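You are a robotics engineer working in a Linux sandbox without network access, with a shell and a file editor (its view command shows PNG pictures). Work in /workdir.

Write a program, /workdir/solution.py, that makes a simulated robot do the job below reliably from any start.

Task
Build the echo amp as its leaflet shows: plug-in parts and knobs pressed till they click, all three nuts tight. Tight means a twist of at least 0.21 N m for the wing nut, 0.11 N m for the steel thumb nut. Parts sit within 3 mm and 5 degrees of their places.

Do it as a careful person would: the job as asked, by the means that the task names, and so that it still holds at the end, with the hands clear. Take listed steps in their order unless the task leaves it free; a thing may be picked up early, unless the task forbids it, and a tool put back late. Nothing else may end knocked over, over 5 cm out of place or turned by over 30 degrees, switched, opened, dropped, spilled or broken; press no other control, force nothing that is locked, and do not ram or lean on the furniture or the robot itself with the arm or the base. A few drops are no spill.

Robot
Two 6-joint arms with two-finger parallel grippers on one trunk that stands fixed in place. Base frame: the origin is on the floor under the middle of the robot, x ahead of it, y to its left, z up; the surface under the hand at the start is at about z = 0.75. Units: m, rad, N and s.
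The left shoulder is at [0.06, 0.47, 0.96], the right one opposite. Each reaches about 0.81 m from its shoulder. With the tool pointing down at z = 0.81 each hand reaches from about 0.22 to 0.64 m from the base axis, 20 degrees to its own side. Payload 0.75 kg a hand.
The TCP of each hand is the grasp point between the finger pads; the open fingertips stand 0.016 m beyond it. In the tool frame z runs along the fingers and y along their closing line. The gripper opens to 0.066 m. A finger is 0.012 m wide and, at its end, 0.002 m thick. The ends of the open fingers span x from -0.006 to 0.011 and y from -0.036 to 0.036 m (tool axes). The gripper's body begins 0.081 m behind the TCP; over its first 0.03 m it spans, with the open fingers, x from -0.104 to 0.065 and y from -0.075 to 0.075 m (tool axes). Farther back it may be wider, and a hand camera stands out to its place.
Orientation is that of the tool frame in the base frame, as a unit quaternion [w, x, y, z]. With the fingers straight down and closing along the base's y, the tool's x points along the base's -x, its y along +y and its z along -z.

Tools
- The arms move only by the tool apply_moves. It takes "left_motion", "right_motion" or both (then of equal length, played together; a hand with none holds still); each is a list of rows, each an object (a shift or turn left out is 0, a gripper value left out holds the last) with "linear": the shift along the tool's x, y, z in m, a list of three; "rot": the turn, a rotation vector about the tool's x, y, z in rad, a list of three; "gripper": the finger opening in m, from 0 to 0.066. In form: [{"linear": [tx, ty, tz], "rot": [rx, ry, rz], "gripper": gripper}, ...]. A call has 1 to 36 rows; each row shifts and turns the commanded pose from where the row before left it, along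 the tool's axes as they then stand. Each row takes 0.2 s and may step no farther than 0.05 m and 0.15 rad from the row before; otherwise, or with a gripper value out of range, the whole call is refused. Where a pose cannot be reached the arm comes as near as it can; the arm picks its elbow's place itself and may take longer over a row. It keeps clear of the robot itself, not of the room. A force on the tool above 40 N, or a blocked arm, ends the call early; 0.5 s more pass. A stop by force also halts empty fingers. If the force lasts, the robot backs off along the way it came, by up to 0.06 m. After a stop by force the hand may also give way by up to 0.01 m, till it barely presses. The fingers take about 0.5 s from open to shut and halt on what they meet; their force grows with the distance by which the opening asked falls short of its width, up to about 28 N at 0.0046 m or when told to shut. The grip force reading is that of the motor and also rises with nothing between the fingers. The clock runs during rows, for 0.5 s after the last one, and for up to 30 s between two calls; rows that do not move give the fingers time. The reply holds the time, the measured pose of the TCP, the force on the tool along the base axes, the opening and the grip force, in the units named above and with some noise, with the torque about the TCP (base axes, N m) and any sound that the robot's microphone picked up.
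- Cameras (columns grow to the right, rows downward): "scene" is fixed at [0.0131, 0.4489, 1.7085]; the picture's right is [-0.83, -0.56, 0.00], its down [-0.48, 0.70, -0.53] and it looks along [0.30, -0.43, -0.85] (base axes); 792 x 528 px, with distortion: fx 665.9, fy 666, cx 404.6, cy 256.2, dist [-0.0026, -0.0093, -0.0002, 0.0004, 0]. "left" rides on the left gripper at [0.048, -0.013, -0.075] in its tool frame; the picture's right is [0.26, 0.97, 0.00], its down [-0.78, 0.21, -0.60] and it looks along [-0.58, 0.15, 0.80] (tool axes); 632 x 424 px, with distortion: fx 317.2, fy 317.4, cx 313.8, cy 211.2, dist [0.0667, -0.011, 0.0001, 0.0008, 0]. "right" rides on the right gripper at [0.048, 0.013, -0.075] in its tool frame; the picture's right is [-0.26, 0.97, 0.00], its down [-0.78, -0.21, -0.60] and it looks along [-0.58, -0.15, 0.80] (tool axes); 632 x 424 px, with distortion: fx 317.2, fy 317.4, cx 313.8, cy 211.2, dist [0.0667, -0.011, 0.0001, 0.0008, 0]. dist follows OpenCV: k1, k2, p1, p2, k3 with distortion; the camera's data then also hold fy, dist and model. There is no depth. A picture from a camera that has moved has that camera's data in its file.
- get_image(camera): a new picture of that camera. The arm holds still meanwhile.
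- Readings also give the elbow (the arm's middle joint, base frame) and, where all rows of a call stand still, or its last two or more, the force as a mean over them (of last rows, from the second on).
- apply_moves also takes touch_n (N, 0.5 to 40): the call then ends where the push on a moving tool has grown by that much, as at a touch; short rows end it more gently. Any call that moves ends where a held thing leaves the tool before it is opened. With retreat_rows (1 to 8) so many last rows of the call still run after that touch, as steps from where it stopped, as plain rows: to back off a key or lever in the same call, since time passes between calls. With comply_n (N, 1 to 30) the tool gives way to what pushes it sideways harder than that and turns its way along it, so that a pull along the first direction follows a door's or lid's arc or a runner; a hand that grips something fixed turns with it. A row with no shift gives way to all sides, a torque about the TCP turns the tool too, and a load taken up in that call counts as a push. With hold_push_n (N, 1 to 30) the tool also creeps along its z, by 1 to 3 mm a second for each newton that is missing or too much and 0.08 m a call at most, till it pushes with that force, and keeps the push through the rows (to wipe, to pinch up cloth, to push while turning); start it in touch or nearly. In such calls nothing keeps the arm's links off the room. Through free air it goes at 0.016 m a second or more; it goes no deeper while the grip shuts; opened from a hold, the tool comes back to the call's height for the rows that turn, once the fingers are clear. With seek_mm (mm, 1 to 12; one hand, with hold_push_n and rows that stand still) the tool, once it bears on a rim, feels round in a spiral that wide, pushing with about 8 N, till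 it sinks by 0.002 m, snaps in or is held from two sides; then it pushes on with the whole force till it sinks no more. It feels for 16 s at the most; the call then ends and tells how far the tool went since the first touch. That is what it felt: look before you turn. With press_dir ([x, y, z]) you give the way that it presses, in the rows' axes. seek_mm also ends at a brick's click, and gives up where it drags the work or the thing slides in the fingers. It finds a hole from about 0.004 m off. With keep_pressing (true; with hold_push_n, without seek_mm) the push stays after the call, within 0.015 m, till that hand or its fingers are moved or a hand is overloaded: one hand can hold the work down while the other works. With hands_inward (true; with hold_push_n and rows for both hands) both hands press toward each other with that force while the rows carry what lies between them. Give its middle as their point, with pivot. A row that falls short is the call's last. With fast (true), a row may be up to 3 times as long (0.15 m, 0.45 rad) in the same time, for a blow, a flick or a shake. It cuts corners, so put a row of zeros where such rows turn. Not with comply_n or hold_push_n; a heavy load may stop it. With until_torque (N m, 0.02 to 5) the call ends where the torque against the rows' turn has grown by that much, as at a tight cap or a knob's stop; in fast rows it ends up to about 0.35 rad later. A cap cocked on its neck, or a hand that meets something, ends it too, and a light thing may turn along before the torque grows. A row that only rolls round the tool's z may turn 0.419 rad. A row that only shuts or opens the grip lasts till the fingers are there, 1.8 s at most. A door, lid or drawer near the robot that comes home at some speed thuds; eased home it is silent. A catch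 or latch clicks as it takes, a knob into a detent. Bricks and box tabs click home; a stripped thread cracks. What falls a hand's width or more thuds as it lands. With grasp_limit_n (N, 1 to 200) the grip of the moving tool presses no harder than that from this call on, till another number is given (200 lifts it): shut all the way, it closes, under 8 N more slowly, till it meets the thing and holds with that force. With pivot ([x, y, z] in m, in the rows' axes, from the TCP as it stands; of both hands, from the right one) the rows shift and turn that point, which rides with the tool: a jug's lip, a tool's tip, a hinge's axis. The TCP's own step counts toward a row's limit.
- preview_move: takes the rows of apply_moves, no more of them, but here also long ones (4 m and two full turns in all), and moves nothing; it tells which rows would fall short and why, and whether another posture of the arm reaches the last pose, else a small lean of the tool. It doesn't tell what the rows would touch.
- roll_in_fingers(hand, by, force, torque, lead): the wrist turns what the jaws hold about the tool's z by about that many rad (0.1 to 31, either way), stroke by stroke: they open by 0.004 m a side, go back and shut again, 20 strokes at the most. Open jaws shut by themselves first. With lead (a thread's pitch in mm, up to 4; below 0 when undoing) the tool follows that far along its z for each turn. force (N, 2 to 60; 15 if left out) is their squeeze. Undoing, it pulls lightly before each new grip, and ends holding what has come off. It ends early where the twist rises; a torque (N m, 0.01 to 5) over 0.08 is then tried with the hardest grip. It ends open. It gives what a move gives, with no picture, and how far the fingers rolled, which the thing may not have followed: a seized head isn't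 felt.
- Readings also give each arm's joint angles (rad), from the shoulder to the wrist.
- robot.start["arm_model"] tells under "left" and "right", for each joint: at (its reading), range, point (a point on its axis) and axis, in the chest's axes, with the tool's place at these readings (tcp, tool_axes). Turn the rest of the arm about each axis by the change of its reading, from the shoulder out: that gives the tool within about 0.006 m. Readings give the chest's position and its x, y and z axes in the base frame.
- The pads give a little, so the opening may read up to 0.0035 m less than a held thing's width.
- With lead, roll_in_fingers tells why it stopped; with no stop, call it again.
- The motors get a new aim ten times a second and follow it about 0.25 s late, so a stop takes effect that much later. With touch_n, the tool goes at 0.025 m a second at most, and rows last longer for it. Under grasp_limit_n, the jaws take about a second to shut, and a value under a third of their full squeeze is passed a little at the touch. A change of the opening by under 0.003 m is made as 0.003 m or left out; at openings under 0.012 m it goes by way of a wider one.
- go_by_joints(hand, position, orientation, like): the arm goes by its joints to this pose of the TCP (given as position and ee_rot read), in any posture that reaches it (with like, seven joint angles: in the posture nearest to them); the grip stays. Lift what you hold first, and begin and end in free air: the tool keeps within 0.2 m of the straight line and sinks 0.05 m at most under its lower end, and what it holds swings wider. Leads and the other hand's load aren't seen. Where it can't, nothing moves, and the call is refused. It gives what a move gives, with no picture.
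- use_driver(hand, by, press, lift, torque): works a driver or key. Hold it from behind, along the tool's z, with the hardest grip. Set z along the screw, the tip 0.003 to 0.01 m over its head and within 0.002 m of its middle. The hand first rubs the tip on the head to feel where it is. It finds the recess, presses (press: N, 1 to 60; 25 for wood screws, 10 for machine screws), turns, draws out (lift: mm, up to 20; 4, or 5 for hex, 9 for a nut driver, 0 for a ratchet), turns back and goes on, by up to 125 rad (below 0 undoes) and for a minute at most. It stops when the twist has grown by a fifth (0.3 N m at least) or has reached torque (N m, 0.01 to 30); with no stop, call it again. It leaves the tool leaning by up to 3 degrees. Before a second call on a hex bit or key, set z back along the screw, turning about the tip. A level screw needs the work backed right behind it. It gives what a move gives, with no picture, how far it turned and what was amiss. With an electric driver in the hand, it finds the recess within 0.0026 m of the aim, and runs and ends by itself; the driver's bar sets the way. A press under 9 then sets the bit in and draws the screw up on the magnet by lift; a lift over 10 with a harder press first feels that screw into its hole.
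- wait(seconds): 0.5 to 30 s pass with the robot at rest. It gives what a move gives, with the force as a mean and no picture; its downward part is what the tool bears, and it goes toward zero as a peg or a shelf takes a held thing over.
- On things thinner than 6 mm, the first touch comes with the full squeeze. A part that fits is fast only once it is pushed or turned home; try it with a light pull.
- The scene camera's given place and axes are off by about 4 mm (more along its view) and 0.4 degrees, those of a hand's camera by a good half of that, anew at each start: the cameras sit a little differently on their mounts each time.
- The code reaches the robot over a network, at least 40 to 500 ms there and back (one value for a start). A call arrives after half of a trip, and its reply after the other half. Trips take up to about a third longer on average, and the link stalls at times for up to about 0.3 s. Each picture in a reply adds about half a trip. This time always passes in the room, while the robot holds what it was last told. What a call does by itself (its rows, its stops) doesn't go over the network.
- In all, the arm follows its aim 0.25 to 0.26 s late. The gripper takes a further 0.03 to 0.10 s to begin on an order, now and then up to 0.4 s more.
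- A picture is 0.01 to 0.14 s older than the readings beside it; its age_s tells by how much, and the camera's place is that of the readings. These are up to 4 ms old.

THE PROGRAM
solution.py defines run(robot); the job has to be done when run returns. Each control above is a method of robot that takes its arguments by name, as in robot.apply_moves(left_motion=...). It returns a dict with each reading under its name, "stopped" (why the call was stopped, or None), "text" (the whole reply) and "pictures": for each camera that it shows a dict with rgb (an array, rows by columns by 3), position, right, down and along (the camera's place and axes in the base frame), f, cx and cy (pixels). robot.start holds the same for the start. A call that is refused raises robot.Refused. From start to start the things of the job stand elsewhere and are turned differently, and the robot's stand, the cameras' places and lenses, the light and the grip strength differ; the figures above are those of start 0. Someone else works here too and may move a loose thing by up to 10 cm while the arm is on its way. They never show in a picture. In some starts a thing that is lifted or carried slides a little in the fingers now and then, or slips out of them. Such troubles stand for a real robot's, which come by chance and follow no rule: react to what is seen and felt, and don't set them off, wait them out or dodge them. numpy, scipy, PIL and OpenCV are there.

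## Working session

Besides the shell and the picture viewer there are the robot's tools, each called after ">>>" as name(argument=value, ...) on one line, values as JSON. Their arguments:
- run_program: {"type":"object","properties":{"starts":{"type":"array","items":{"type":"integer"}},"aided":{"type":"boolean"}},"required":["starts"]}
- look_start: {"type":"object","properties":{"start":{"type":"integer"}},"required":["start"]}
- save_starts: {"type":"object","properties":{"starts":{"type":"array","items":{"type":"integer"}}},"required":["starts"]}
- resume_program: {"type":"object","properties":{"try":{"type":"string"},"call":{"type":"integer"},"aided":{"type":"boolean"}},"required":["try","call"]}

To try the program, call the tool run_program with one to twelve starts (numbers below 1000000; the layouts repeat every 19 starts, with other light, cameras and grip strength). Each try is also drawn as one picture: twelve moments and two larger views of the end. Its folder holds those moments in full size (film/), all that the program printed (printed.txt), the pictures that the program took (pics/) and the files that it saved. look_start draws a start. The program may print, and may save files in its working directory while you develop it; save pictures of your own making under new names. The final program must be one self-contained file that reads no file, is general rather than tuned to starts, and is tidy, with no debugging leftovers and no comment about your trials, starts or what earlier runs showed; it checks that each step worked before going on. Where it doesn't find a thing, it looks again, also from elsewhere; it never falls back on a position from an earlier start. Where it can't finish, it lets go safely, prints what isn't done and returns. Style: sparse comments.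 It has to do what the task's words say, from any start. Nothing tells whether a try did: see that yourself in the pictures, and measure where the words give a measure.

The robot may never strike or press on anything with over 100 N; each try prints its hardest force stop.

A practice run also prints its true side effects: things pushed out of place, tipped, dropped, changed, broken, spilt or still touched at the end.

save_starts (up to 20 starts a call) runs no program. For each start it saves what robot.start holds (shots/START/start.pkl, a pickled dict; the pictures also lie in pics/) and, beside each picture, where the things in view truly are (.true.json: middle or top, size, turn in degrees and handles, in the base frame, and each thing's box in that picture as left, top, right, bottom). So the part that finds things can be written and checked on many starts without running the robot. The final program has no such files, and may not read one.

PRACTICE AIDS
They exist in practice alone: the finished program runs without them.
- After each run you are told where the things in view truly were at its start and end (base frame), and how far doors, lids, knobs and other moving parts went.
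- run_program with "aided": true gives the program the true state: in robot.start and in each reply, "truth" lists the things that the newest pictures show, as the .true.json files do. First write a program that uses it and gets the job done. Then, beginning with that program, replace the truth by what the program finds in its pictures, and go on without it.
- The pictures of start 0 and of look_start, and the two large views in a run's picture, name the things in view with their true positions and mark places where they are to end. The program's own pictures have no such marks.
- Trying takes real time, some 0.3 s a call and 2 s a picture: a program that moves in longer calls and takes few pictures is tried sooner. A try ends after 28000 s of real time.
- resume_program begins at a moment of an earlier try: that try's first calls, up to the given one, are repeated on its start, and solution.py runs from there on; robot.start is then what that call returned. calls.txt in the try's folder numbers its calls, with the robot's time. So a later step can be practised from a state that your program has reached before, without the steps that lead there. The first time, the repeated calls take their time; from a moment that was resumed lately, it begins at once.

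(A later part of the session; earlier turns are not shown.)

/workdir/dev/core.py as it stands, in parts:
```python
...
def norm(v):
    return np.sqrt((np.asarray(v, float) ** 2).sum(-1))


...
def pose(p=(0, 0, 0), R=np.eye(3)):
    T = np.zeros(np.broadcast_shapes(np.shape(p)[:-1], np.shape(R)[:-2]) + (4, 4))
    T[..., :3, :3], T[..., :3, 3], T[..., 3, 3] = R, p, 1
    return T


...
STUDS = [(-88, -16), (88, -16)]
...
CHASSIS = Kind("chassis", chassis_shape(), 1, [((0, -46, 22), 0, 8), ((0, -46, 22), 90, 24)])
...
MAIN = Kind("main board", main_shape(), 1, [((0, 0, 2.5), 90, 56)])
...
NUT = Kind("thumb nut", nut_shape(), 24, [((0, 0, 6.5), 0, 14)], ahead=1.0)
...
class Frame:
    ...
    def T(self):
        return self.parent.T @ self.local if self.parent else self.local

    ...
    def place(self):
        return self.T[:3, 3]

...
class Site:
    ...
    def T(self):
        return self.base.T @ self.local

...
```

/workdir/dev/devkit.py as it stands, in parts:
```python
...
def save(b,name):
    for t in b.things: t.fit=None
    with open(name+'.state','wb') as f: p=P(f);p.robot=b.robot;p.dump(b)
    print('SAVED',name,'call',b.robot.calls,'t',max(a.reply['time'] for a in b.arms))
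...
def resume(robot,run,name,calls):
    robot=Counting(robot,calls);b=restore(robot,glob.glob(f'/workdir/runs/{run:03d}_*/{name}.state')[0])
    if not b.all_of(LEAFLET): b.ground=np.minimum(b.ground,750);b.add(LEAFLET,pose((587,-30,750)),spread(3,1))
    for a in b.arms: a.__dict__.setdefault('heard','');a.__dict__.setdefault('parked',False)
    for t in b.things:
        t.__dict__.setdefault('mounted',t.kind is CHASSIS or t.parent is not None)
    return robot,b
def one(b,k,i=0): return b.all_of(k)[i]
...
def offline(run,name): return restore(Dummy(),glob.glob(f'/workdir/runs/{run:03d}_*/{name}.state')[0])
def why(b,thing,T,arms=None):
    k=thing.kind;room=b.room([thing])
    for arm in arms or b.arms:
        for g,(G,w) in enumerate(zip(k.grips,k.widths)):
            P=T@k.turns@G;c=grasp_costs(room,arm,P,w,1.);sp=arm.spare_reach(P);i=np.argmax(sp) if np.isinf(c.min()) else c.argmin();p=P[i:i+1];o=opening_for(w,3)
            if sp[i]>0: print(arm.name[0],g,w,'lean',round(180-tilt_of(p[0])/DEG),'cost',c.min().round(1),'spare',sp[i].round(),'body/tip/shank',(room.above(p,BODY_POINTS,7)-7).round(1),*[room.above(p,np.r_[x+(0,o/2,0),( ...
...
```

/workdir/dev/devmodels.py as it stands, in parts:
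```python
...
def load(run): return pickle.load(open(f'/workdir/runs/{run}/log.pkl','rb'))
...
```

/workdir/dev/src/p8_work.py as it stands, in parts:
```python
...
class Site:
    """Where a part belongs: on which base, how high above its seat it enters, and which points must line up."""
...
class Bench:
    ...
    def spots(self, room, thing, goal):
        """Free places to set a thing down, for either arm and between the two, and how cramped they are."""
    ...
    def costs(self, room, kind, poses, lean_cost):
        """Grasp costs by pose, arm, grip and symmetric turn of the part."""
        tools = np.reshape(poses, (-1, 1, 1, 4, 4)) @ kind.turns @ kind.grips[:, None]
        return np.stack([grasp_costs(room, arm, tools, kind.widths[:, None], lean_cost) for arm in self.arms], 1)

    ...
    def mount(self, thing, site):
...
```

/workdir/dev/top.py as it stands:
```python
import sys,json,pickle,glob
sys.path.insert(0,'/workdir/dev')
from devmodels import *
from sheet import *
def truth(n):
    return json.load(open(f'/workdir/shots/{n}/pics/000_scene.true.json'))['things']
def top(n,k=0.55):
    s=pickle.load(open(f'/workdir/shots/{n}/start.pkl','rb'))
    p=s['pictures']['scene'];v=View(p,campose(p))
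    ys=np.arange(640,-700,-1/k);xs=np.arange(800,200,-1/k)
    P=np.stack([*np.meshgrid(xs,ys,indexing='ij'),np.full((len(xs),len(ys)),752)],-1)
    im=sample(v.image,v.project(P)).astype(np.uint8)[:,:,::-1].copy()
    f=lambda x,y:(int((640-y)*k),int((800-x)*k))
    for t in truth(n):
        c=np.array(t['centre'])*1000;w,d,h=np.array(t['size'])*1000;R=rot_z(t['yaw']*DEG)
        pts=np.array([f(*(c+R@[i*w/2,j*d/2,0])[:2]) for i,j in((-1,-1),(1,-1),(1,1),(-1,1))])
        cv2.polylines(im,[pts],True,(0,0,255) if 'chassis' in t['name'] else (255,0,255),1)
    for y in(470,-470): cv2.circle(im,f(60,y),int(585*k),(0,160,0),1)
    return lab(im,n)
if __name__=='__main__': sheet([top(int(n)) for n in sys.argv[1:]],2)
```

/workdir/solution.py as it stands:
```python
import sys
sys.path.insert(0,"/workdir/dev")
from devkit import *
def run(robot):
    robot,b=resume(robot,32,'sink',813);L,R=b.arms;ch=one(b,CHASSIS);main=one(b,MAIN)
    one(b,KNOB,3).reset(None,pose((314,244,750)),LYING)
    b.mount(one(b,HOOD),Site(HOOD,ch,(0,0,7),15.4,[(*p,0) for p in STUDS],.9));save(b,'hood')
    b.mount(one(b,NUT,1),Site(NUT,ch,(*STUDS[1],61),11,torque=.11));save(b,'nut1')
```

```bash
cd /workdir/dev; cat src/p8_work.py
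```

```text
# ---------------------------------------------------------------- handling things

LYING = np.diag(np.r_[1, 1, 0.3, 0.6 * DEG, 0.6 * DEG, 3 * DEG] ** 2)
SLIDE = spread(0.5, 0.7)
SLIPPED = spread((3, 3, 3), (5, 5, 3))
NUDGED = spread((4, 4, 0.3), (0.5, 0.5, 6))
SET_DOWN = spread((1.5, 1.5, 0.3), (0.4, 0.4, 3))
REGRASP = 3.0
IN_HAND = spread((1.5, 0.6, 1.0), (1, 2, 1.5))
FINGERS = {side: finger_shape(side, 0) for side in (-1, 1)}
FINGER_COVERS = {side: finger_shape(side, 1.0) for side in (-1, 1)}


class Thing(Frame):
    def __init__(self, kalman, kind, T, cov):
        super().__init__(kalman, None, T, cov)
        self.kind, self.shape, self.name, self.mounted = kind, kind.shape, kind.name, kind is CHASSIS

    @property
    def middle(self):
        return apply(self.T, self.shape.middle)


class Site:
    """Where a part belongs: on which base, how high above its seat it enters, and which points must line up."""

    def __init__(self, kind, base, place, entry, keys=((0, 0, 0),), play=0.6, clicks=False, torque=0.0):
        self.kind, self.base, self.local, self.entry = kind, base, pose(place), entry
        self.keys, self.play, self.clicks, self.torque = np.array(keys, float), play, clicks, torque

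    @property
    def T(self):
        return self.base.T @ self.local

    def miss(self, thing):
        """How far the thing's key points are off sideways, and how high above the seat."""
        off = apply(inverse(self.T) @ thing.T, self.keys) - self.keys
        return norm(off[:, :2]).max(), off[:, Z].mean()


class Bench:
    """The table with its things, and the arms' skills on it."""

    def __init__(self, robot):
        self.robot, self.kalman, self.things = robot, Filter(), []
        self.arms = [Arm(robot, self.kalman, name) for name in HANDS]
        self.ground = np.zeros(Room.SIZE, np.float32)
        Room.stamp(self.ground, np.array([(x, y, TABLE_Z) for x in (220, 950) for y in (-900, 800)]))

    def other(self, arm):
        return self.arms[arm is self.arms[0]]

    def add(self, kind, T, cov):
        self.things.append(Thing(self.kalman, kind, T, cov))
        return self.things[-1]

    def all_of(self, kind):
        return [thing for thing in self.things if thing.kind is kind]

    def room(self, without=()):
        return Room(self.ground, [(t.shape, t.T) for t in self.things if t not in without and t.parent not in self.arms])

    def view(self, arm, picture=None):
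        picture = picture or arm.picture()
        tool = inverse(arm.camera.local)
        own = [(FINGER_COVERS[side], tool @ pose((0, side * arm.gap / 2, 0))) for side in (-1, 1)]
        return View(picture, arm.camera.T, own)

    def fit(self, view, H, shape, T, others, doubt=0):
        cov = self.kalman.doubt(H) + doubt
        J = view.jacobian(apply(T, shape.middle)[None], T[:3, 3])[0]
        reach = min(3 * np.sqrt(np.linalg.eigvalsh(J @ cov @ J.T).max()), 45)
        return view.track(shape, T, cov, others, reach if reach > 4 else 0)

    def accept(self, view, arm, H, T, fit, floor):
        soften = np.linalg.inv(np.eye(6) + fit.info @ floor)
        self.kalman.update(H, soften @ fit.info, soften @ (fit.info @ twist_between(T, fit.T) + fit.pull))
        view.camera = arm.camera.T

    def measure(self, view, arm, thing, doubt=None):
        """Fits a known thing to the picture and, if it matches, learns from that. With doubt, it may have shifted."""
        if not view.shows(thing.middle, thing.shape.radius):
            return False
        T, others = thing.T, [(t.shape, t.T) for t in self.things if t is not thing]
        H = thing.against(arm.camera)
        thing.fit = fit = self.fit(view, H, thing.shape, T, others)
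        if doubt is not None and fit.share < 0.9:
            wider = self.fit(view, H, thing.shape, T, others, doubt)
            if wider.share > max(fit.share + 0.08, 0.55):
                thing.loosen(doubt)
                thing.fit = fit = wider
        if fit.share < (0.4 if thing is arm.held else 0.55) or fit.count < 15:
            return False
        size, ray = thing.shape.radius, thing.middle - view.camera[:3, 3]
        floor = spread(0.12, 0.15 / size / DEG)
        floor[:3, :3] += np.outer(ray, ray) * (0.2 / size) ** 2
        self.accept(view, arm, H, T, fit, floor)
        return True

    def measure_fingers(self, arm, picture=None):
        view = self.view(arm, picture)
        view.own = []
        for side in (-1, 1):
            T = arm.T @ pose((0, side * arm.gap / 2, 0))
            H = arm.against(arm.camera, T[:3, 3])
            fit = self.fit(view, H, FINGERS[side], T, [])
            if fit.share > 0.6:
                self.accept(view, arm, H, T, fit, spread(0.3, 0.3))

    def look(self, arm, *things, doubt=None):
        """Measures these things in a new picture. Tells whether the last one, which may have shifted, was seen."""
        view = self.view(arm)
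        for thing in things[:-1]:
            self.measure(view, arm, thing)
        return self.measure(view, arm, things[-1], doubt)

    def travel(self, arm, goal, opening=None):
        if not self.other(arm).parked:
            self.park(self.other(arm))
        arm.parked = False
        self.steer(arm, goal, opening)

    def park(self, arm):
        side = np.sign(arm.shoulder[Y])
        self.steer(arm, pose((330, side * 480, 980), about(Z, -side * 0.3) @ DOWN))
        arm.parked = True

    def steer(self, arm, goal, opening=None):
        cargo = np.zeros((0, 3))
        if arm.held:
            points = arm.held.shape.edges[:, :3]
            cargo = apply(arm.held.local, points[::len(points) // 150 + 1])
        path = route(self.room(), arm, goal, max(arm.gap, opening or 0), cargo)
        motions = np.diff([arm.exact_joints()] + path, axis=0)
        path = [q + trail(motion) for q, motion in zip(path, motions) if np.abs(motion).max() > 0.004]
        if path and arm.follow(path + [path[-1]])["stopped"]:
            raise Failed("the arm was stopped on its way")
        if opening is not None and abs(opening - arm.opening) > 0.5:
            arm.grip(opening)
        arm.lead = np.zeros(6)

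    def take(self, arm, thing, grip, width):
        def goal():
            return thing.T @ grip

        def check():
            if not self.look(arm, thing, doubt=NUDGED):
                raise Failed(f"the {thing.name} is not where it was")

        self.travel(arm, raised(goal(), 42), self.room([thing]).opening(goal(), width))
        check()
        arm.land(raised(goal(), 14))
        check()
        for _ in range(4):
            arm.land(goal())
            miss = apply(arm.T, PINCH) - apply(goal(), PINCH)
            if norm(miss[:2]) < 1.0 and abs(miss[Z]) < 0.8:
                break
        off = twist_between(np.eye(4), inverse(arm.T) @ goal())
        arm.grip(0)
        if not max(width - 4.5, 0.6 * width) < arm.gap < width + 2:
            raise Failed(f"the grip missed the {thing.name}")
        thing.reset(arm, nudged(np.eye(4), off * (1, 0, 1, 0, 1, 0)) @ inverse(grip), IN_HAND)
        arm.held, arm.load, arm.width = thing, thing.kind.weight, width

    def check_grip(self, arm, *marks):
        """Measures how the held thing lies in the fingers."""
        thing = arm.held
        thing.loosen(SLIDE)
        if arm.gap < 0.5 * arm.width or not self.look(arm, *marks, thing, doubt=SLIPPED):
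            raise Failed(f"the {thing.name} is not in the fingers as it was")

    def let_go(self, arm, parent):
        thing, arm.held, arm.load = arm.held, None, 0.0
        thing.attach(parent)
        arm.grip(self.room([thing]).opening(arm.T, arm.width))
        arm.rise(35)

    def set_down(self, arm, T):
        thing = arm.held

        def goal(height):
            return raised(T @ inverse(thing.local), height)

        self.travel(arm, goal(25))
        self.check_grip(arm)
        arm.land(goal(4))
        arm.sink(thing.place[Z] - T[Z, 3] + 1)
        self.let_go(arm, None)
        thing.reset(None, T, SET_DOWN)
        if not self.look(arm, thing, doubt=NUDGED):
            raise Failed(f"the {thing.name} did not stay as it was set down")

    def drag(self, arm, goal):
        """Pulls what the hand grips along the table till the tool is at the goal."""
        lead = np.zeros(6)
        for _ in range(20):
            way = twist_between(arm.T, goal)
            if norm(way[:2]) < 5:
                break
            q = arm.joints(nudged(arm.T, way * min(1, 20 / norm(way[:2]))))
            arm.go(q + lead)
            lead = np.clip(lead + 0.6 * (q - arm.exact_joints()), -0.1, 0.1)
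        arm.go(arm.exact_joints())

    def spots(self, room, thing, goal):
        """Free places to set a thing down, for either arm and between the two, and how cramped they are."""
        grid = np.array([(x, y, TABLE_Z) for x in range(270, 640, 10) for y in range(-600, 610, 10)])
        free = room.free_radius(grid) - norm(thing.shape.high[:2])
        far = np.array([norm(grid[:, :2] - arm.shoulder[:2]) for arm in self.arms])
        detour = norm(grid - thing.place) + norm(grid - goal)
        merits = [np.minimum(free, 90) - 0.5 * np.maximum(np.abs(d - 420) - 50, 0) - 0.05 * detour for d in far]
        merits += [np.minimum(free, 40) - 0.5 * np.maximum(far[k], 650) - np.maximum(far[1 - k], 560) for k in (0, 1)]
        chosen, left = [], free > 18
        for merit in merits + merits:
            if left.any():
                chosen.append(np.where(left, merit, -np.inf).argmax())
                left &= norm(grid - grid[chosen[-1]]) > 60
        return grid[chosen], np.maximum(50 - free[chosen], 0) / 20

    def costs(self, room, kind, poses, lean_cost):
        """Grasp costs by pose, arm, grip and symmetric turn of the part."""
        tools = np.reshape(poses, (-1, 1, 1, 4, 4)) @ kind.turns @ kind.grips[:, None]
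        return np.stack([grasp_costs(room, arm, tools, kind.widths[:, None], lean_cost) for arm in self.arms], 1)

    def plan(self, thing, site):
        """The arm and grip to take a thing with, and where to set it down if it cannot go straight to its site."""
        kind, room = thing.kind, self.room([thing])
        here = self.costs(room, kind, thing.T, 0.3)[0]
        direct = onward = self.costs(room, kind, site.T, 1e3 if site.torque else 1.0)[0].min(-1)
        if (here.min(-1) + direct).min() > REGRASP:
            yaws = spin(np.arange(24) * np.pi / 12)
            rests = np.concatenate([yaws[:24 // len(kind.turns)]] + [yaws @ rest for rest in kind.rests[1:]])
            spots, cramped = self.spots(room, thing, site.T[:3, 3])
            poses = shifted(rests, spots[:, None]).reshape(-1, 4, 4)
            there = self.costs(room, kind, poses, 0.3) + np.repeat(cramped / 2, len(rests))[:, None, None, None]
            for _ in range(4):
                through = there + REGRASP + (there.min(-1) + onward).min((1, 2))[:, None, None, None]
                onward = np.minimum(direct, through.min((0, 3), initial=np.inf))
        total = here + onward[..., None]
        a, g, turn_index = np.unravel_index(total.argmin(), total.shape)
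        if total.min() > 100:
            raise Failed(f"no way to bring the {thing.name} to its place")
        stop = None
        if direct[a, g] > onward[a, g]:
            k, other_turn = np.unravel_index(through[:, a, g].argmin(), through[:, a, g].shape)
            stop = poses[k] @ kind.turns[other_turn]
        return self.arms[a], g, kind.turns[turn_index], stop

    def fetch(self, thing, site):
        """Gets the thing into a hand that can bring it to its site. Returns that arm."""
        for _ in range(7):
            arm, g, turned, stop = self.plan(thing, site)
            thing.local = thing.local @ turned
            self.take(arm, thing, thing.kind.grips[g], thing.kind.widths[g])
            arm.rise(20)
            self.check_grip(arm)
            if stop is None:
                return arm
            self.set_down(arm, stop)
        raise Failed(f"the {thing.name} could not be regrasped")

    def enter(self, arm, site):
        """Lines the held part up over its site and lowers it in, feeling around if it does not go."""
        thing, marks = arm.held, [t for t in self.things if t.kind in (CHASSIS, MAIN, TONE, HOOD) and t.mounted]
        tools = site.T @ site.kind.turns @ inverse(thing.local)
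        awkward = grasp_costs(self.room(), arm, tools, arm.width, 1.0)
        roll = joints_for(shifted(tools, -arm.shoulder))[0][:, 5]
        site.local = site.local @ site.kind.turns[(np.minimum(awkward, 50) + 0.1 * np.abs(roll + 1.5 * (site.torque > 0))).argmin()]

        def goal(height, side=(0, 0)):
            return shifted(site.T @ inverse(thing.local), (*side, site.entry + height))

        self.travel(arm, goal(60 if thing.kind is HOOD else 25))
        self.check_grip(arm, *marks)
        for attempt in range(9):
            side = 0.45 * np.sqrt(max(attempt - 1, 0)) * about(Z, 2.4 * attempt)[:2, X]
            for landing in range(5):
                arm.land(goal(3, side))
                if not landing:
                    self.check_grip(arm, *marks)
                off = apply(thing.T, site.keys) - apply(goal(3, side) @ thing.local, site.keys)
                if norm(off[:, :2]).max() < site.play * (1 + landing / 5):
                    break
            before = site.miss(thing)
            arm.sink(site.miss(thing)[1] - site.entry + 4.5)
            print("   enter", attempt, landing, np.round(before, 2), np.round(site.miss(thing), 2))
            if site.miss(thing)[1] < site.entry - 2.2:
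                return
        raise Failed(f"the {thing.name} does not go in")

    def press(self, arm, point, forces):
        """Bears down harder and harder till a click is heard or something gives."""
        q, level = arm.aim, arm.place[Z]
        for force in forces:
            if "snap" in arm.heard or arm.place[Z] < level - 2.5:
                break
            stopped = arm.go(q + arm.lean_on(-force * UP, point))["stopped"]
            print("   press", force, arm.force, arm.place.round(1), arm.heard)
            if stopped:
                return
        arm.go(q)

    def push_home(self, arm, thing):
        """Presses on the top of a part that stands in its socket, with the fingertips."""
        kind, top = thing.kind, thing.shape.high[Z] * UP
        grips = (kind.turns[:, None] @ kind.grips[kind.widths == kind.widths.max()]).reshape(-1, 4, 4)
        grips = shifted(grips, top - (grips @ (PINCH[X], 0, 16, 1))[:, :3])
        costs = grasp_costs(self.room([thing]), arm, thing.T @ grips, -3, 2.0) + 0.01 * norm((thing.T @ grips - arm.T)[:, :3, Y])
        grip = grips[costs.argmin()]
        self.travel(arm, raised(thing.T @ grip, 25), 0 if kind.widths.max() < 22 else 12)
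        for _ in range(4):
            arm.land(raised(thing.T @ grip, 4))
            if norm((arm.place - (thing.T @ grip)[:3, 3])[:2]) < 1.2:
                break
        arm.sink(4.5)
        self.press(arm, apply(thing.T, top), (10, 14, 18, 21, 24, 27))
        arm.rise(30)

    def screw(self, arm, site):
        """Turns the nut home in strokes. The roll joint is a spring: how far it lags tells the torque."""
        nut, roll = arm.held, np.eye(6)[5]
        winged = nut.kind is WING
        arm.sink(site.miss(nut)[1] - 4)
        home = site.T @ inverse(nut.local)
        home = raised(home, site.T[Z, 3] + (4.5 if winged else 2.5) - apply(home, (0, 0, 16))[Z])
        free, lags = [], []
        for stroke in range(30):
            q, turned = arm.aim, 0.0
            while turned < np.pi - 1e-6:
                step = 0.1 if lags and lags[-1] > 0.018 else 0.35 if stroke > 3 else np.pi / 4
                turned = min(turned + step, np.pi)
                arm.go(q + roll * turned)
                lags.append(arm.roll_lag())
                if lags[-1] > 0.017 + site.torque * 1.2e3 / STIFFNESS[5] or len(lags) > 6 and min(lags[-6:]) > 0.011 + site.torque * 1e3 / STIFFNESS[5]:
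                    print("   tight", stroke, (np.array(lags[-14:]) * 1e3).round())
                    return arm.go(arm.exact_joints())
            print("   stroke", stroke, np.round(site.miss(nut), 1), arm.gap, (np.array(lags[-9:]) * 1e3).round())
            nut.attach(site.base)
            arm.held = None
            arm.grip(42 if winged else 24)
            arm.go(q)
            for _ in range(3):
                if stroke and norm(apply(arm.T, PINCH) - apply(home, PINCH)) > 1.0:
                    arm.land(home)
            arm.grip(0)
            nut.attach(arm)
            arm.held = nut
        raise Failed(f"the {nut.name} does not tighten")

    def mount(self, thing, site):
        arm = self.fetch(thing, site)
        arm.heard = ""
        self.enter(arm, site)
        if site.torque:
            self.screw(arm, site)
        else:
            arm.sink(site.miss(thing)[1] + 0.5)
            if site.clicks:
                self.press(arm, thing.place, (7, 10, 13, 16))
            else:
                arm.go(arm.aim + arm.lean_on(-3 * UP, thing.place))
        print("   seat", np.round(site.miss(thing), 2))
        self.let_go(arm, site.base)
        thing.reset(site.base, site.local @ spin(yaw_of(inverse(site.T) @ thing.T)), spread(0.7, 1))
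        thing.mounted = True
        self.look(arm, site.base, thing, doubt=SLIPPED)
        if site.clicks and "snap" not in arm.heard:
            self.push_home(arm, thing)
        print("   left", np.round(site.miss(thing), 2))
```

```bash
cd /workdir/dev; cat devkit.py build.py show.py e12.py e13.py; cat around.py
```

```text
import pickle,os,json,time,glob,io
import core
from core import *
np.set_printoptions(precision=2,suppress=True,linewidth=170)
KINDS={k.name:k for k in vars(core).values() if isinstance(k,Kind)}
ALIAS={'amplifier chassis':'chassis','amplifier hood':'hood','steel thumb nut':'thumb nut','flat fuse':'fuse','blue player module':'blue module','red radio module':'red module'}
def kind_of(n):
    n=ALIAS.get(n,n)
    return KINDS.get(n) or (KNOB if 'knob' in n else None)
def truth_pose(t):
    k=kind_of(t['name']);R=about(Z,t['yaw']*DEG)
    if t['tilt']>45: R=R@about(X,np.pi/2)
    return pose(np.array(t['centre'])*1000-R@k.shape.middle,R)
def from_truth(b,truth):
    for t in truth:
        k=kind_of(t['name'])
        if k is None: print('unknown',t['name']);continue
        T=truth_pose(t)
        if abs(T[2,3]-750)<2.5 and t['tilt']<45 or k is CHASSIS: T[2,3]=750
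        b.add(k,T,np.diag(np.r_[1,1,2 if k is CHASSIS else .3,.3*DEG,.3*DEG,1*DEG]**2))
NV=[0]
def snap(b,view,arm,tag=''):
    os.makedirs('views',exist_ok=True)
    pickle.dump(dict(tag=tag,hand=arm.name,pic=view.picture,camera=view.camera,tool=arm.T,gap=arm.gap,time=arm.reply['time'],
        things=[(t.name,t.T,getattr(t.parent,'name',None)) for t in b.things]),open(f'views/{NV[0]:03d}.pkl','wb'));NV[0]+=1
_vi=View.__init__
def vi(self,picture,*a,**k): _vi(self,picture,*a,**k);self.picture=picture
View.__init__=vi
def look(self,arm,*things,doubt=None):
    view=self.view(arm);txt=''
    for t in things:
        before=inverse(arm.camera.T)@t.T;t.fit=None
        ok=self.measure(view,arm,t,doubt if t is things[-1] else None)
        d=twist_between(arm.camera.T@before,t.T)
        if t.fit: txt+=f"|{t.name[:5]}{'' if ok else ' NO'} {t.fit.share:.2f}/{t.fit.count} {norm(d[:3]):.1f}mm {norm(d[3:])/DEG:.1f}"
    print(f'  v{NV[0]} {arm.name[0]}'+txt);snap(self,view,arm)
    return ok
Bench.look=look
class P(pickle.Pickler):
    def persistent_id(s,o):
        if o is s.robot: return 'robot'
        if isinstance(o,Kind): return 'K'+o.name
        if isinstance(o,Shape):
            for k in KINDS.values():
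                if k.shape is o: return 'S'+k.name
class U(pickle.Unpickler):
    def persistent_load(s,p): return s.robot if p=='robot' else KINDS[p[1:]] if p[0]=='K' else KINDS[p[1:]].shape
def save(b,name):
    for t in b.things: t.fit=None
    with open(name+'.state','wb') as f: p=P(f);p.robot=b.robot;p.dump(b)
    print('SAVED',name,'call',b.robot.calls,'t',max(a.reply['time'] for a in b.arms))
def restore(robot,path):
    with open(path,'rb') as f: u=U(f);u.robot=robot;return u.load()
class Counting:
    def __init__(s,robot,calls=0): s._r=robot;s.calls=calls;s.start=robot.start;s.Refused=robot.Refused;s.verbose=False;s.truth=None
    def __getattr__(s,n):
        f=getattr(s._r,n)
        def g(**k):
            s.calls+=1
            try: r=f(**k)
            except s.Refused as e: print('    REFUSED',s.calls,n,e,np.round(k.get('like',0),2));raise
            if r.get('truth'): s.truth=r['truth']
            extra=[l for l in r['text'].split('\n') if l and not l.startswith(('time','left_','right_','chest','truth','stops so far','stopped in','left joints allow','right joints allow'))] if n!='get_image' else []
            if r.get('stopped') or extra: print(f'    #{s.calls} {n} t={r.get("time")} stop={r.get("stopped")}',extra)
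            return r
        return g
def st(arm,goal=None,tag=''):
    s=f'  {tag} t={arm.reply["time"]} p={arm.place.round(1)} gap={arm.gap:.1f} gf={arm.reply[arm.name+"_gripper_force"]} F={arm.force} tq={arm.reply[arm.name+"_torque"]} lag={((arm.aim-arm.exact_joints())*1e3).round(0)}'
    if goal is not None: e=twist_between(goal,arm.T);s+=f' err={e[:3].round(1)} {(e[3:]/DEG).round(1)}'
    print(s)
def best_grasp(b,thing,goals=(),arms=None,only=None):
    k=thing.kind;room=b.room([thing]);out=[]
    for arm in arms or b.arms:
        for g,(G,w) in enumerate(zip(k.grips,k.widths)):
            if only and not only(g): continue
            c=grasp_costs(room,arm,thing.T@k.turns@G,w,.3);tot=c.min();pl=None
            for T in goals:
                d=grasp_costs(room,arm,T@k.turns@G,w,1.);tot+=d.min();pl=d.argmin()
            out.append((tot,arm,k.turns[c.argmin()]@G,w,pl))
    return min(out,key=lambda o:o[0])

_call=Arm.call
def call(self,control,**k):
    r=_call(self,control,**k)
    with open('joints.log','ab') as f: pickle.dump(dict(hand=self.name,control=control,aim=self.aim.copy(),q=self.exact_joints(),F=self.force,tq=np.array(r[self.name+'_torque']),stop=r['stopped'],t=r['time'],T=self.T,held=getattr(self.held,'name',None),gap=self.gap),f)
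    return r
Arm.call=call
def resume(robot,run,name,calls):
    robot=Counting(robot,calls);b=restore(robot,glob.glob(f'/workdir/runs/{run:03d}_*/{name}.state')[0])
    if not b.all_of(LEAFLET): b.ground=np.minimum(b.ground,750);b.add(LEAFLET,pose((587,-30,750)),spread(3,1))
    for a in b.arms: a.__dict__.setdefault('heard','');a.__dict__.setdefault('parked',False)
    for t in b.things:
        t.__dict__.setdefault('mounted',t.kind is CHASSIS or t.parent is not None)
    return robot,b
def one(b,k,i=0): return b.all_of(k)[i]
def rel(thing,site,tag=''):
    L=inverse(site)@thing.T;print(f'  {tag} rel {L[:3,3].round(2)} rot {(turn_vector(L[:3,:3])/DEG).round(1)}')
def fetch(b,thing,site,arms=None,only=None):
    c,arm,G,w,pl=best_grasp(b,thing,[site],arms,only);print('FETCH',thing.name,round(c,2),arm.name,w,'lean',round(180-tilt_of(thing.T@G)/DEG))
    assert np.isfinite(c)
    if b.other(arm).place[1]*np.sign(b.other(arm).shoulder[1])<400: b.park(b.other(arm))
    b.take(arm,thing,G,w);arm.rise(30);b.look(arm,thing);print('  gap',arm.gap,'in hand',thing.local[:3,3],'vs',inverse(G)[:3,3])
    k=thing.kind;room=b.room([thing])
    S=k.turns[grasp_costs(room,arm,site@k.turns@G,w,1.).argmin()]
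    return arm,S
def setdown(b,arm,T):
    thing=arm.held;goal=lambda h:raised(T@inverse(thing.local),h)
    b.travel(arm,goal(30));arm.land(goal(6));arm.land(goal(-.7),0);rel(thing,T,'down')
    b.let_go(arm,None);thing.reset(None,T,spread((2,2,.5),(.3,.3,4)));b.look(arm,thing);rel(thing,T,'set')
def lower(b,arm,base,local,entry,past=4,tries=4,over=3):
    thing=arm.held;goal=lambda h:raised(base.T@local@inverse(thing.local),h);at=lambda:(inverse(base.T@local)@thing.T)[:3,3]
    b.travel(arm,goal(entry+25));b.look(arm,base,thing)
    for i in range(tries):
        for j in range(4):
            arm.land(goal(entry+over))
            if j==0: b.look(arm,base,thing)
            if norm(at()[:2])<.5: break
        print('  over',j,at(),end='');arm.sink(at()[2]-entry+past);print(' down',at(),'Fz',arm.force[2])
        if at()[2]<entry-past+1.5: return True
        b.look(arm,base,thing);rel(thing,base.T@local,'stuck')
def press(b,arm,site,forces,tag=''):
    q=arm.aim.copy();thing=arm.held;p=thing.place if thing else apply(arm.T,PINCH)
    for f in forces:
        arm.go(q+arm.lean_on(-f*UP,p));print('  F',f,arm.force,end='')
        if thing: rel(thing,site)
        else: print(apply(inverse(site),apply(arm.T,PINCH)))
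    arm.go(q)
def sink_to(b,arm,base,local,h):
    thing=arm.held;arm.sink((inverse(base.T@local)@thing.T)[2,3]-h);rel(thing,base.T@local,f'sunk {h}')
def hold_for(b,t,site,arms=None,only=None):
    arm,S=fetch(b,t,site.T,arms,only);site.local=site.local@S;return arm
def finish(b,arm,site,forces=(),marks=(),slack=4):
    t=arm.held;arm.sink(site.miss(t)[1]+1);rel(t,site.T,'sunk');press(b,arm,site.T,forces)
    b.let_go(arm,site.base,slack);t.loosen(spread(.7,1));b.look(arm,site.base,*marks,t);rel(t,site.T,'left')
class Dummy:
    calls=0;Refused=Exception
def offline(run,name): return restore(Dummy(),glob.glob(f'/workdir/runs/{run:03d}_*/{name}.state')[0])
def why(b,thing,T,arms=None):
    k=thing.kind;room=b.room([thing])
    for arm in arms or b.arms:
        for g,(G,w) in enumerate(zip(k.grips,k.widths)):
            P=T@k.turns@G;c=grasp_costs(room,arm,P,w,1.);sp=arm.spare_reach(P);i=np.argmax(sp) if np.isinf(c.min()) else c.argmin();p=P[i:i+1];o=opening_for(w,3)
            if sp[i]>0: print(arm.name[0],g,w,'lean',round(180-tilt_of(p[0])/DEG),'cost',c.min().round(1),'spare',sp[i].round(),'body/tip/shank',(room.above(p,BODY_POINTS,7)-7).round(1),*[room.above(p,np.r_[x+(0,o/2,0),(x+(0,o/2,0))*(1,-1,1)],m).round(1) for x,m in((TIP_POINTS,1),(SHANK_POINTS,3))])
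def true_rel(b,arm,base,site,tag=''):
    v=b.view(arm);out=''
    others=lambda t:[(o.shape,o.T) for o in b.things if o is not t and o is not arm.held]
    f=v.track(base.shape,base.T,spread(3,1.5),others(base)+([(arm.held.shape,arm.held.T)] if arm.held else []),15);D=base.T@inverse(f.T)
    if arm.held:
        g=v.track(arm.held.shape,arm.held.T,spread(2,3),others(base)+[(base.shape,f.T)],12);L=inverse(site)@D@g.T
        out=f'part {L[:3,3].round(1)} {(turn_vector(L[:3,:3])/DEG).round(1)} ({g.share:.2f})'
    print(f'   v{NV[0]}',tag,'pinch read',apply(inverse(site)@arm.T,PINCH).round(1),'seen',apply(inverse(site)@D@arm.T,PINCH).round(1),f'({f.share:.2f})',out,'F',arm.force);snap(b,v,arm)
def wall(b,x): Room.stamp(b.ground,np.array([(xx,y,1500) for xx in (x,950) for y in (-900,800)]))

_plan=Bench.plan
def plan(self,thing,site):
    t0=time.time();arm,g,tu,stop=r=_plan(self,thing,site);G=thing.T@tu@thing.kind.grips[g]
    print('PLAN',thing.name,arm.name,'grip',g,thing.kind.widths[g],'tilt',round(180-tilt_of(G)/DEG),'at',thing.place.round(),'stop',None if stop is None else (stop[:3,3].round(),round(tilt_of(stop)/DEG)),f'{time.time()-t0:.1f}s');return r
Bench.plan=plan
import sys,glob
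src=''.join(open(f).read() for f in sorted(glob.glob('/workdir/dev/src/p*.py')))
open('/workdir/dev/core.py','w').write(src)
if len(sys.argv)>1:
    src='import sys\nsys.path.insert(0,"/workdir/dev")\nfrom devkit import *\n'+open('/workdir/dev/'+sys.argv[1]).read()
open('/workdir/solution.py','w').write(src.rstrip()+'\n')
import sys;sys.path.insert(0,'/workdir/dev')
from devkit import *
from sheet import sheet,lab
def run_dir(n): return sorted(glob.glob(f'/workdir/runs/{int(n):03d}_*'))[0] if str(n).isdigit() else glob.glob(f'/workdir/runs/{n}*')[0]
def load_view(run,i):
    e=pickle.load(open(f'{run_dir(run)}/views/{i:03d}.pkl','rb'))
    tool=inverse(e['camera'])@e['tool']
    v=View(e['pic'],e['camera'],[(FINGER_COVERS[s],tool@pose((0,s*e['gap']/2,0))) for s in(-1,1)])
    return e,v
def overlay(e,v,k=1.,box=None,dots=True):
    im=cv2.resize(np.clip(v.image,0,255).astype(np.uint8)[:,:,::-1],None,fx=k,fy=k,interpolation=cv2.INTER_CUBIC).copy()
    bodies=[(KINDS[n].shape,T) for n,T,_ in e['things']]
    if dots:
        for i,(s,T) in enumerate(bodies):
            if not v.shows(apply(T,s.middle),s.radius): continue
            l,t,sure=v.edges(s,T,bodies[:i]+bodies[i+1:],3000)
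            if len(l):
                for p in v.project(apply(T,l)): cv2.circle(im,tuple(((p+.5)*k-.5).round().astype(int)),1 if k>2.9 else 0,(255,0,255),-1)
        for s in(-1,1):
            for p in v.project(apply(e['tool']@pose((0,s*e['gap']/2,0)),FINGERS[s].edges[:,:3])): cv2.circle(im,tuple(((p+.5)*k-.5).round().astype(int)),0,(255,255,0),-1)
    if box is not None: im=im[int(box[1]*k):int(box[3]*k),int(box[0]*k):int(box[2]*k)]
    return im[::-1,::-1].copy()
if __name__=='__main__':
    a=sys.argv[1:];run=a[0];mode=a[1];ids=[int(x) for x in a[2:]]
    k,box,cols={'f':(.78,None,3),'F':(1.18,None,2),'c':(2,(190,30,440,250),3),'C':(3,(190,30,440,250),2),'s':(1.5,(190,30,440,250),4)}[mode[0]]
    sheet([lab(overlay(*load_view(run,i),k,box,'n' not in mode),i) for i in ids],cols)
def run(robot):
    robot,b=resume(robot,32,'sink',813);L,R=b.arms;ch=one(b,CHASSIS);main=one(b,MAIN)
    one(b,KNOB,3).reset(None,pose((314,244,750)),LYING)
    b.mount(one(b,HOOD),Site(HOOD,ch,(0,0,7),15.4,[(*p,0) for p in STUDS],.9));save(b,'hood')
    b.mount(one(b,NUT,1),Site(NUT,ch,(*STUDS[1],61),11,torque=.11));save(b,'nut1')
def run(robot):
    robot,b=resume(robot,27,'red',533);L,R=b.arms
    robot=robot._r
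    import re
    def probe(arm,T1,T2):
        cur=shifted(chain(arm.aim)[0],arm.shoulder);rows=[]
        for A,B in((cur,raised(cur,60)),(raised(cur,60),T1),(T1,T2)):
            s=inverse(A)@B;rows.append({"linear":(s[:3,3]/1000).tolist(),"rot":turn_vector(s[:3,:3]).tolist()})
        r=robot.preview_move(**{arm.name+'_motion':rows});return r['text']
    first=True
    for y in (0,-100,-200,-300,-400):
        for name,Rm in(('cam in',DOWN),('dummy in',about(Z,np.pi*.95)@DOWN),('tilt48',DOWN@about(Y,-48*DEG))):
            x0=330 if 'tilt' not in name else 420
            T1=pose((x0,y,800),Rm);t=probe(R,T1,shifted(T1,(-250,0,0)))
            if first: print(t[:900]);first=False
            m=re.findall(r'row (\d+): ([^;]*); short by ([\d.]+)',t)
            print(y,name,[(a,w[:40],'wrist x',round(apply(T1,(0,0,-200))[0]-250+1000*float(s))) for a,w,s in m])
import sys;sys.path.insert(0,'/workdir/dev')
from show import *
def around(run,i,name,r=60,k=4,dots=True,j=0):
    e,v=load_view(run,i);T=[T for n,T,_ in e['things'] if n==name][j];u=v.project(apply(T,KINDS[name].shape.middle)).astype(int)
    x0=np.clip(u[0]-r,0,632-2*r);y0=np.clip(u[1]-r,0,424-2*r)
    return lab(overlay(e,v,k,(x0,y0,x0+2*r,y0+2*r),dots),f'{run}/{i}')
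if __name__=='__main__':
    sheet([around(12,9,'clamp disc',80,3),around(12,10,'clamp disc',80,3),around(12,2,'ring transformer',80,3),around(12,8,'ring transformer',80,3),around(12,17,'wing nut',60,4),around(12,20,'wing nut',60,4)],3)
```

```bash
cd /workdir/dev; cat > e14.py <<'EOF'
def run(robot):
    robot,b=resume(robot,33,'nut1',1022);L,R=b.arms;ch=one(b,CHASSIS);main=one(b,MAIN)
    for t in b.things: print(t.name,t.place.round(),t.mounted)
    b.mount(one(b,NUT,0),Site(NUT,ch,(*STUDS[0],61),11,torque=.11));save(b,'nut0')
EOF
python3 build.py e14.py; python3 - <<'EOF'
import json
d=json.load(open('/workdir/shots/0/pics/000_scene.true.json'))
print(json.dumps(d)[:3000])
EOF
```

```text
{"time_s": 0.0, "things": [{"name": "amplifier chassis", "centre": [0.466, -0.03, 0.786], "size": [0.207, 0.139, 0.072], "yaw": -88.0, "tilt": 0, "foot_top_z": [0.75, 0.822], "box": [279, 193, 413, 278]}, {"name": "ring transformer", "centre": [0.346, 0.15, 0.763], "size": [0.056, 0.056, 0.026], "yaw": -51.0, "tilt": 0, "foot_top_z": [0.75, 0.776]}, {"name": "clamp disc", "centre": [0.307, -0.032, 0.754], "size": [0.046, 0.046, 0.009], "yaw": -39.0, "tilt": 0, "foot_top_z": [0.75, 0.759], "box": [410, 262, 438, 286]}, {"name": "main board", "centre": [0.513, -0.228, 0.764], "size": [0.116, 0.056, 0.007], "yaw": -90.0, "tilt": 0, "foot_top_z": [0.761, 0.768], "box": [384, 117, 421, 165]}, {"name": "tone board", "centre": [0.512, -0.314, 0.772], "size": [0.152, 0.026, 0.045], "yaw": 0.0, "tilt": 0, "foot_top_z": [0.75, 0.795], "box": [381, 89, 453, 139]}, {"name": "amplifier hood", "centre": [0.488, 0.214, 0.795], "size": [0.205, 0.137, 0.091], "yaw": 89.0, "tilt": 0, "foot_top_z": [0.75, 0.841], "handles": [[0.482, 0.214, 0.834]], "box": [154, 245, 306, 404]}, {"name": "wing nut",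 "centre": [0.394, 0.392, 0.757], "size": [0.032, 0.013, 0.013], "yaw": -120.0, "tilt": 0, "foot_top_z": [0.75, 0.763], "box": [196, 448, 220, 461]}, {"name": "capacitor", "centre": [0.454, -0.504, 0.758], "size": [0.016, 0.016, 0.026], "yaw": 93.0, "tilt": 90, "foot_top_z": [0.75, 0.766], "box": [486, 65, 500, 77]}, {"name": "capacitor", "centre": [0.373, -0.202, 0.758], "size": [0.016, 0.016, 0.026], "yaw": 28.0, "tilt": 90, "foot_top_z": [0.75, 0.766], "box": [440, 178, 453, 195]}, {"name": "heat sink", "centre": [0.578, -0.266, 0.757], "size": [0.04, 0.014, 0.032], "yaw": -21.0, "tilt": 90, "foot_top_z": [0.75, 0.764], "box": [363, 105, 388, 126]}, {"name": "relay", "centre": [0.313, -0.348, 0.758], "size": [0.015, 0.019, 0.017], "yaw": 6.0, "tilt": 0, "foot_top_z": [0.75, 0.767], "box": [511, 142, 522, 157]}, {"name": "blue player module", "centre": [0.311, -0.207, 0.769], "size": [0.007, 0.026, 0.031], "yaw": -108.0, "tilt": 0, "foot_top_z": [0.754, 0.785], "box": [472, 186, 484, 207]}, {"name": "red radio module", "centre": [0.297, -0.25, 0.769], "size": [0.007, 0.026, 0.031], "yaw": -108.0, "tilt": 0, "foot_top_z": [0.754, 0.785], "box": [490, 174, 504, 195]}, {"name": "flat fuse", "centre": [0.597, -0.384, 0.753], "size": [0.019, 0.005, 0.017], "yaw": 28.0, "tilt": 90, "foot_top_z": [0.75, 0.755], "box": [396, 75, 406, 83]}, {"name": "steel thumb nut", "centre": [0.325, -0.513, 0.755], "size": [0.014, 0.014, 0.01], "yaw": -107.0, "tilt": 0, "foot_top_z": [0.75, 0.76], "box": [548, 91, 556, 99]}, {"name": "steel thumb nut", "centre": [0.387, -0.346, 0.755], "size": [0.014, 0.014, 0.01], "yaw": -18.0, "tilt": 0, "foot_top_z": [0.75, 0.76], "box": [478, 130, 485, 139]}]}
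```

>>> resume_program(try="033_start0", call=1022)

```text
start 0: the program crashed; ended at 1285 s after 0 calls; force stops 0; side effects: none; picture: runs/034_start0/film.png
truly, at the start (base frame, m): amplifier chassis middle [0.466, -0.03, 0.786], turned -88.0 degrees; ring transformer middle [0.346, 0.15, 0.763], turned -51.0 degrees; clamp disc middle [0.307, -0.032, 0.754], turned -39.0 degrees; main board middle [0.513, -0.228, 0.764], turned -90.0 degrees; tone board middle [0.512, -0.314, 0.772], turned 0.0 degrees; amplifier hood middle [0.488, 0.214, 0.795], turned 89.0 degrees; wing nut middle [0.394, 0.392, 0.757], turned -120.0 degrees; capacitor middle [0.454, -0.504, 0.758], turned 93.0 degrees; capacitor middle [0.373, -0.202, 0.758], turned 28.0 degrees; heat sink middle [0.578, -0.266, 0.757], turned -21.0 degrees; relay middle [0.313, -0.348, 0.758], turned 6.0 degrees; blue player module middle [0.311, -0.207, 0.769], turned -108.0 degrees; red radio module middle [0.297, -0.25, 0.769], turned -108.0 degrees; flat fuse middle [0.597, -0.384, 0.753], turned 28.0 degrees; steel thumb nut middle [0.325, -0.513, 0.755], turned -107.0 degrees; steel thumb nut middle [0.387, -0.346, 0.755], turned -18.0 degrees
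truly, at the end (base frame, m): amplifier chassis middle [0.348, -0.015, 0.786], turned -88.0 degrees; tone board middle [0.302, -0.016, 0.802], turned -88.0 degrees; amplifier hood middle [0.347, -0.015, 0.802], turned -88.0 degrees; steel thumb nut middle [0.325, -0.513, 0.755], turned -107.0 degrees; steel thumb nut middle [0.335, -0.103, 0.816], turned -170.0 degrees; amplifier knob middle [0.514, 0.354, 0.758], turned -56.0 degrees; amplifier knob middle [0.6, 0.216, 0.758], turned -84.0 degrees; amplifier knob middle [0.511, 0.402, 0.758], turned -126.0 degrees; amplifier knob middle [0.314, 0.245, 0.758], turned -101.0 degrees; module holder middle [0.292, -0.258, 0.754], turned -108.0 degrees; narrow board rest middle [0.433, -0.248, 0.755], turned -90.0 degrees; wide board rest middle [0.513, -0.228, 0.755], turned -90.0 degrees; amplifier leaflet middle [0.632, -0.028, 0.897], turned -90.0 degrees
chassis [348. -15. 750.] True
ring transformer [376.  48. 758.] True
clamp disc [376.  48. 783.] True
main board [379. -49. 768.] True
tone board [302. -17. 780.] True
hood [347. -15. 757.] True
wing nut [376.  47. 792.] True
capacitor [390.  -8. 769.] True
capacitor [366.  -9. 769.] True
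heat sink [397. -50. 769.] True
relay [394. -89. 770.] True
blue module [368. -36. 769.] True
red module [369. -62. 769.] True
fuse [371. -88. 770.] True
thumb nut [ 325. -513.  750.] False
thumb nut [ 335. -104.  811.] True
rack [ 297. -250.  750.] False
knob [598. 216. 750.] False
knob [512. 354. 750.] False
knob [512. 403. 750.] False
knob [314. 244. 750.] False
leaflet [587. -30. 750.] False
Traceback (most recent call last):
  File "solution.py", line 7, in run
    b.mount(one(b,NUT,0),Site(NUT,ch,(*STUDS[0],61),11,torque=.11));save(b,'nut0')
    ~~~~~~~^^^^^^^^^^^^^^^^^^^^^^^^^^^^^^^^^^^^^^^^^^^^^^^^^^^^^^^^
  File "/workdir/dev/core.py", line 1484, in mount
    arm = self.fetch(thing, site)
  File "/workdir/dev/core.py", line 1385, in fetch
    arm, g, turned, stop = self.plan(thing, site)
                           ~~~~~~~~~^^^^^^^^^^^^^
  File "/workdir/dev/devkit.py", line 156, in plan
    t0=time.time();arm,g,tu,stop=r=_plan(self,thing,site);G=thing.T@tu@thing.kind.grips[g]
                                   ~~~~~^^^^^^^^^^^^^^^^^
  File "/workdir/dev/core.py", line 1375, in plan
    raise Failed(f"no way to bring the {thing.name} to its place")
core.Failed: no way to bring the thumb nut to its place
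```

```bash
cd /workdir/dev; cat > t6.py <<'EOF'
from devkit import *
b=offline(33,'nut1');ch=one(b,CHASSIS);t=one(b,NUT,0);site=Site(NUT,ch,(*STUDS[0],61),11,torque=.11)
why(b,t,site.T);print();why(b,t,t.T)
room=b.room([t]);sp,cr=b.spots(room,t,site.T[:3,3]);print(sp,cr)
c=b.costs(room,NUT,pose(sp),.3);print(c.min((2,3)))
print(b.costs(room,NUT,site.T,1e3)[0].min(-1))
EOF
python3 t6.py
```

```text
l 0 14 lean 0 cost 0.0 spare 121.0 body/tip/shank [53.9] [0.9] [31.9]
l 1 14 lean 8 cost 0.2 spare 119.0 body/tip/shank [54.5] [0.5] [29.9]
l 2 14 lean 8 cost 0.2 spare 119.0 body/tip/shank [54.6] [-0.1] [29.8]
l 3 14 lean 16 cost 1.0 spare 114.0 body/tip/shank [56.2] [0.1] [27.3]
l 4 14 lean 16 cost 1.0 spare 115.0 body/tip/shank [56.3] [-1.] [27.2]
l 5 14 lean 24 cost 2.2 spare 108.0 body/tip/shank [58.9] [-0.2] [24.3]
l 6 14 lean 24 cost inf spare 125.0 body/tip/shank [72.2] [-1.9] [24.1]
l 7 14 lean 32 cost 3.9 spare 99.0 body/tip/shank [63.6] [-0.4] [21.]
l 8 14 lean 32 cost inf spare 125.0 body/tip/shank [69.3] [-2.5] [20.7]
r 1 14 lean 8 cost 0.9 spare 27.0 body/tip/shank [50.1] [0.4] [29.8]
r 2 14 lean 8 cost 0.9 spare 25.0 body/tip/shank [36.5] [-0.1] [23.5]
r 3 14 lean 16 cost 1.0 spare 50.0 body/tip/shank [31.] [0.] [23.8]
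r 4 14 lean 16 cost 1.0 spare 54.0 body/tip/shank [30.1] [-1.1] [13.]
r 5 14 lean 24 cost 2.3 spare 59.0 body/tip/shank [12.5] [-0.3] [12.1]
r 6 14 lean 24 cost inf spare 84.0 body/tip/shank [33.5] [-1.9] [20.1]
r 7 14 lean 32 cost 4.1 spare 57.0 body/tip/shank [34.7] [-0.4] [20.8]
r 8 14 lean 32 cost inf spare 89.0 body/tip/shank [40.4] [-2.5] [14.3]

r 0 14 lean 0 cost 0.0 spare 44.0 body/tip/shank [78.5] [1.5] [32.5]
r 1 14 lean 8 cost 0.2 spare 54.0 body/tip/shank [82.9] [1.] [30.4]
r 2 14 lean 8 cost 0.2 spare 67.0 body/tip/shank [68.7] [0.4] [30.3]
r 3 14 lean 16 cost 1.0 spare 56.0 body/tip/shank [65.7] [0.6] [27.8]
r 4 14 lean 16 cost 1.0 spare 77.0 body/tip/shank [57.5] [-0.5] [27.6]
r 5 14 lean 24 cost 2.3 spare 55.0 body/tip/shank [47.2] [0.3] [24.8]
r 6 14 lean 24 cost 2.3 spare 58.0 body/tip/shank [45.2] [-1.3] [24.6]
r 7 14 lean 32 cost 4.0 spare 59.0 body/tip/shank [28.8] [0.1] [21.4]
r 8 14 lean 32 cost inf spare 80.0 body/tip/shank [32.1] [-2.] [21.1]
[[ 430.  190.  750.]
 [ 430. -410.  750.]
 [ 470.  -90.  750.]
 [ 300.  140.  750.]
 [ 440.  250.  750.]
 [ 430. -480.  750.]
 [ 280. -150.  750.]
 [ 370.  140.  750.]] [0.   0.   0.56 0.56 0.   0.   1.57 0.56]
[[0.    inf]
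 [ inf 0.  ]
 [ inf 0.01]
 [0.    inf]
 [0.    inf]
 [ inf 0.  ]
 [ inf 0.07]
 [0.    inf]]
[[   0.17  237.05  237.05  973.92  973.92 2210.8      inf 3947.67     inf]
 [    inf  253.87  253.95  999.38  999.42 2241.97     inf 4000.47     inf]]
```

```bash
cd /workdir/dev; python3 - <<'EOF'
import re
p='src/p8_work.py';s=open(p).read()
s=s.replace("""        chosen, left = [], free > 18
""","""        merits += [np.minimum(free, 55) - np.maximum(far.max(0), 570)]
        chosen, left = [], free > 18
""")
s=s.replace("left &= norm(grid - grid[chosen[-1]]) > 60","left &= norm(grid - grid[chosen[-1]]) > 25")
open(p,'w').write(s)
EOF
python3 build.py e14.py; python3 t6.py | tail -24; python3 top.py 0 1 2 3 4 5
```

```text
r 7 14 lean 32 cost 4.0 spare 59.0 body/tip/shank [28.8] [0.1] [21.4]
r 8 14 lean 32 cost inf spare 80.0 body/tip/shank [32.1] [-2.] [21.1]
[[ 430.  190.  750.]
 [ 430. -410.  750.]
 [ 470.  -90.  750.]
 [ 300.  140.  750.]
 [ 480.    0.  750.]
 [ 420.  220.  750.]
 [ 430. -440.  750.]
 [ 280. -150.  750.]
 [ 330.  140.  750.]
 [ 450.    0.  750.]] [0.   0.   0.56 0.56 0.   0.   0.   1.57 0.51 1.42]
[[0.    inf]
 [ inf 0.  ]
 [ inf 0.01]
 [0.    inf]
 [0.71 0.98]
 [0.    inf]
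 [ inf 0.  ]
 [ inf 0.07]
 [0.    inf]
 [ inf  inf]]
[[   0.17  237.05  237.05  973.92  973.92 2210.8      inf 3947.67     inf]
 [    inf  253.87  253.95  999.38  999.42 2241.97     inf 4000.47     inf]]
```

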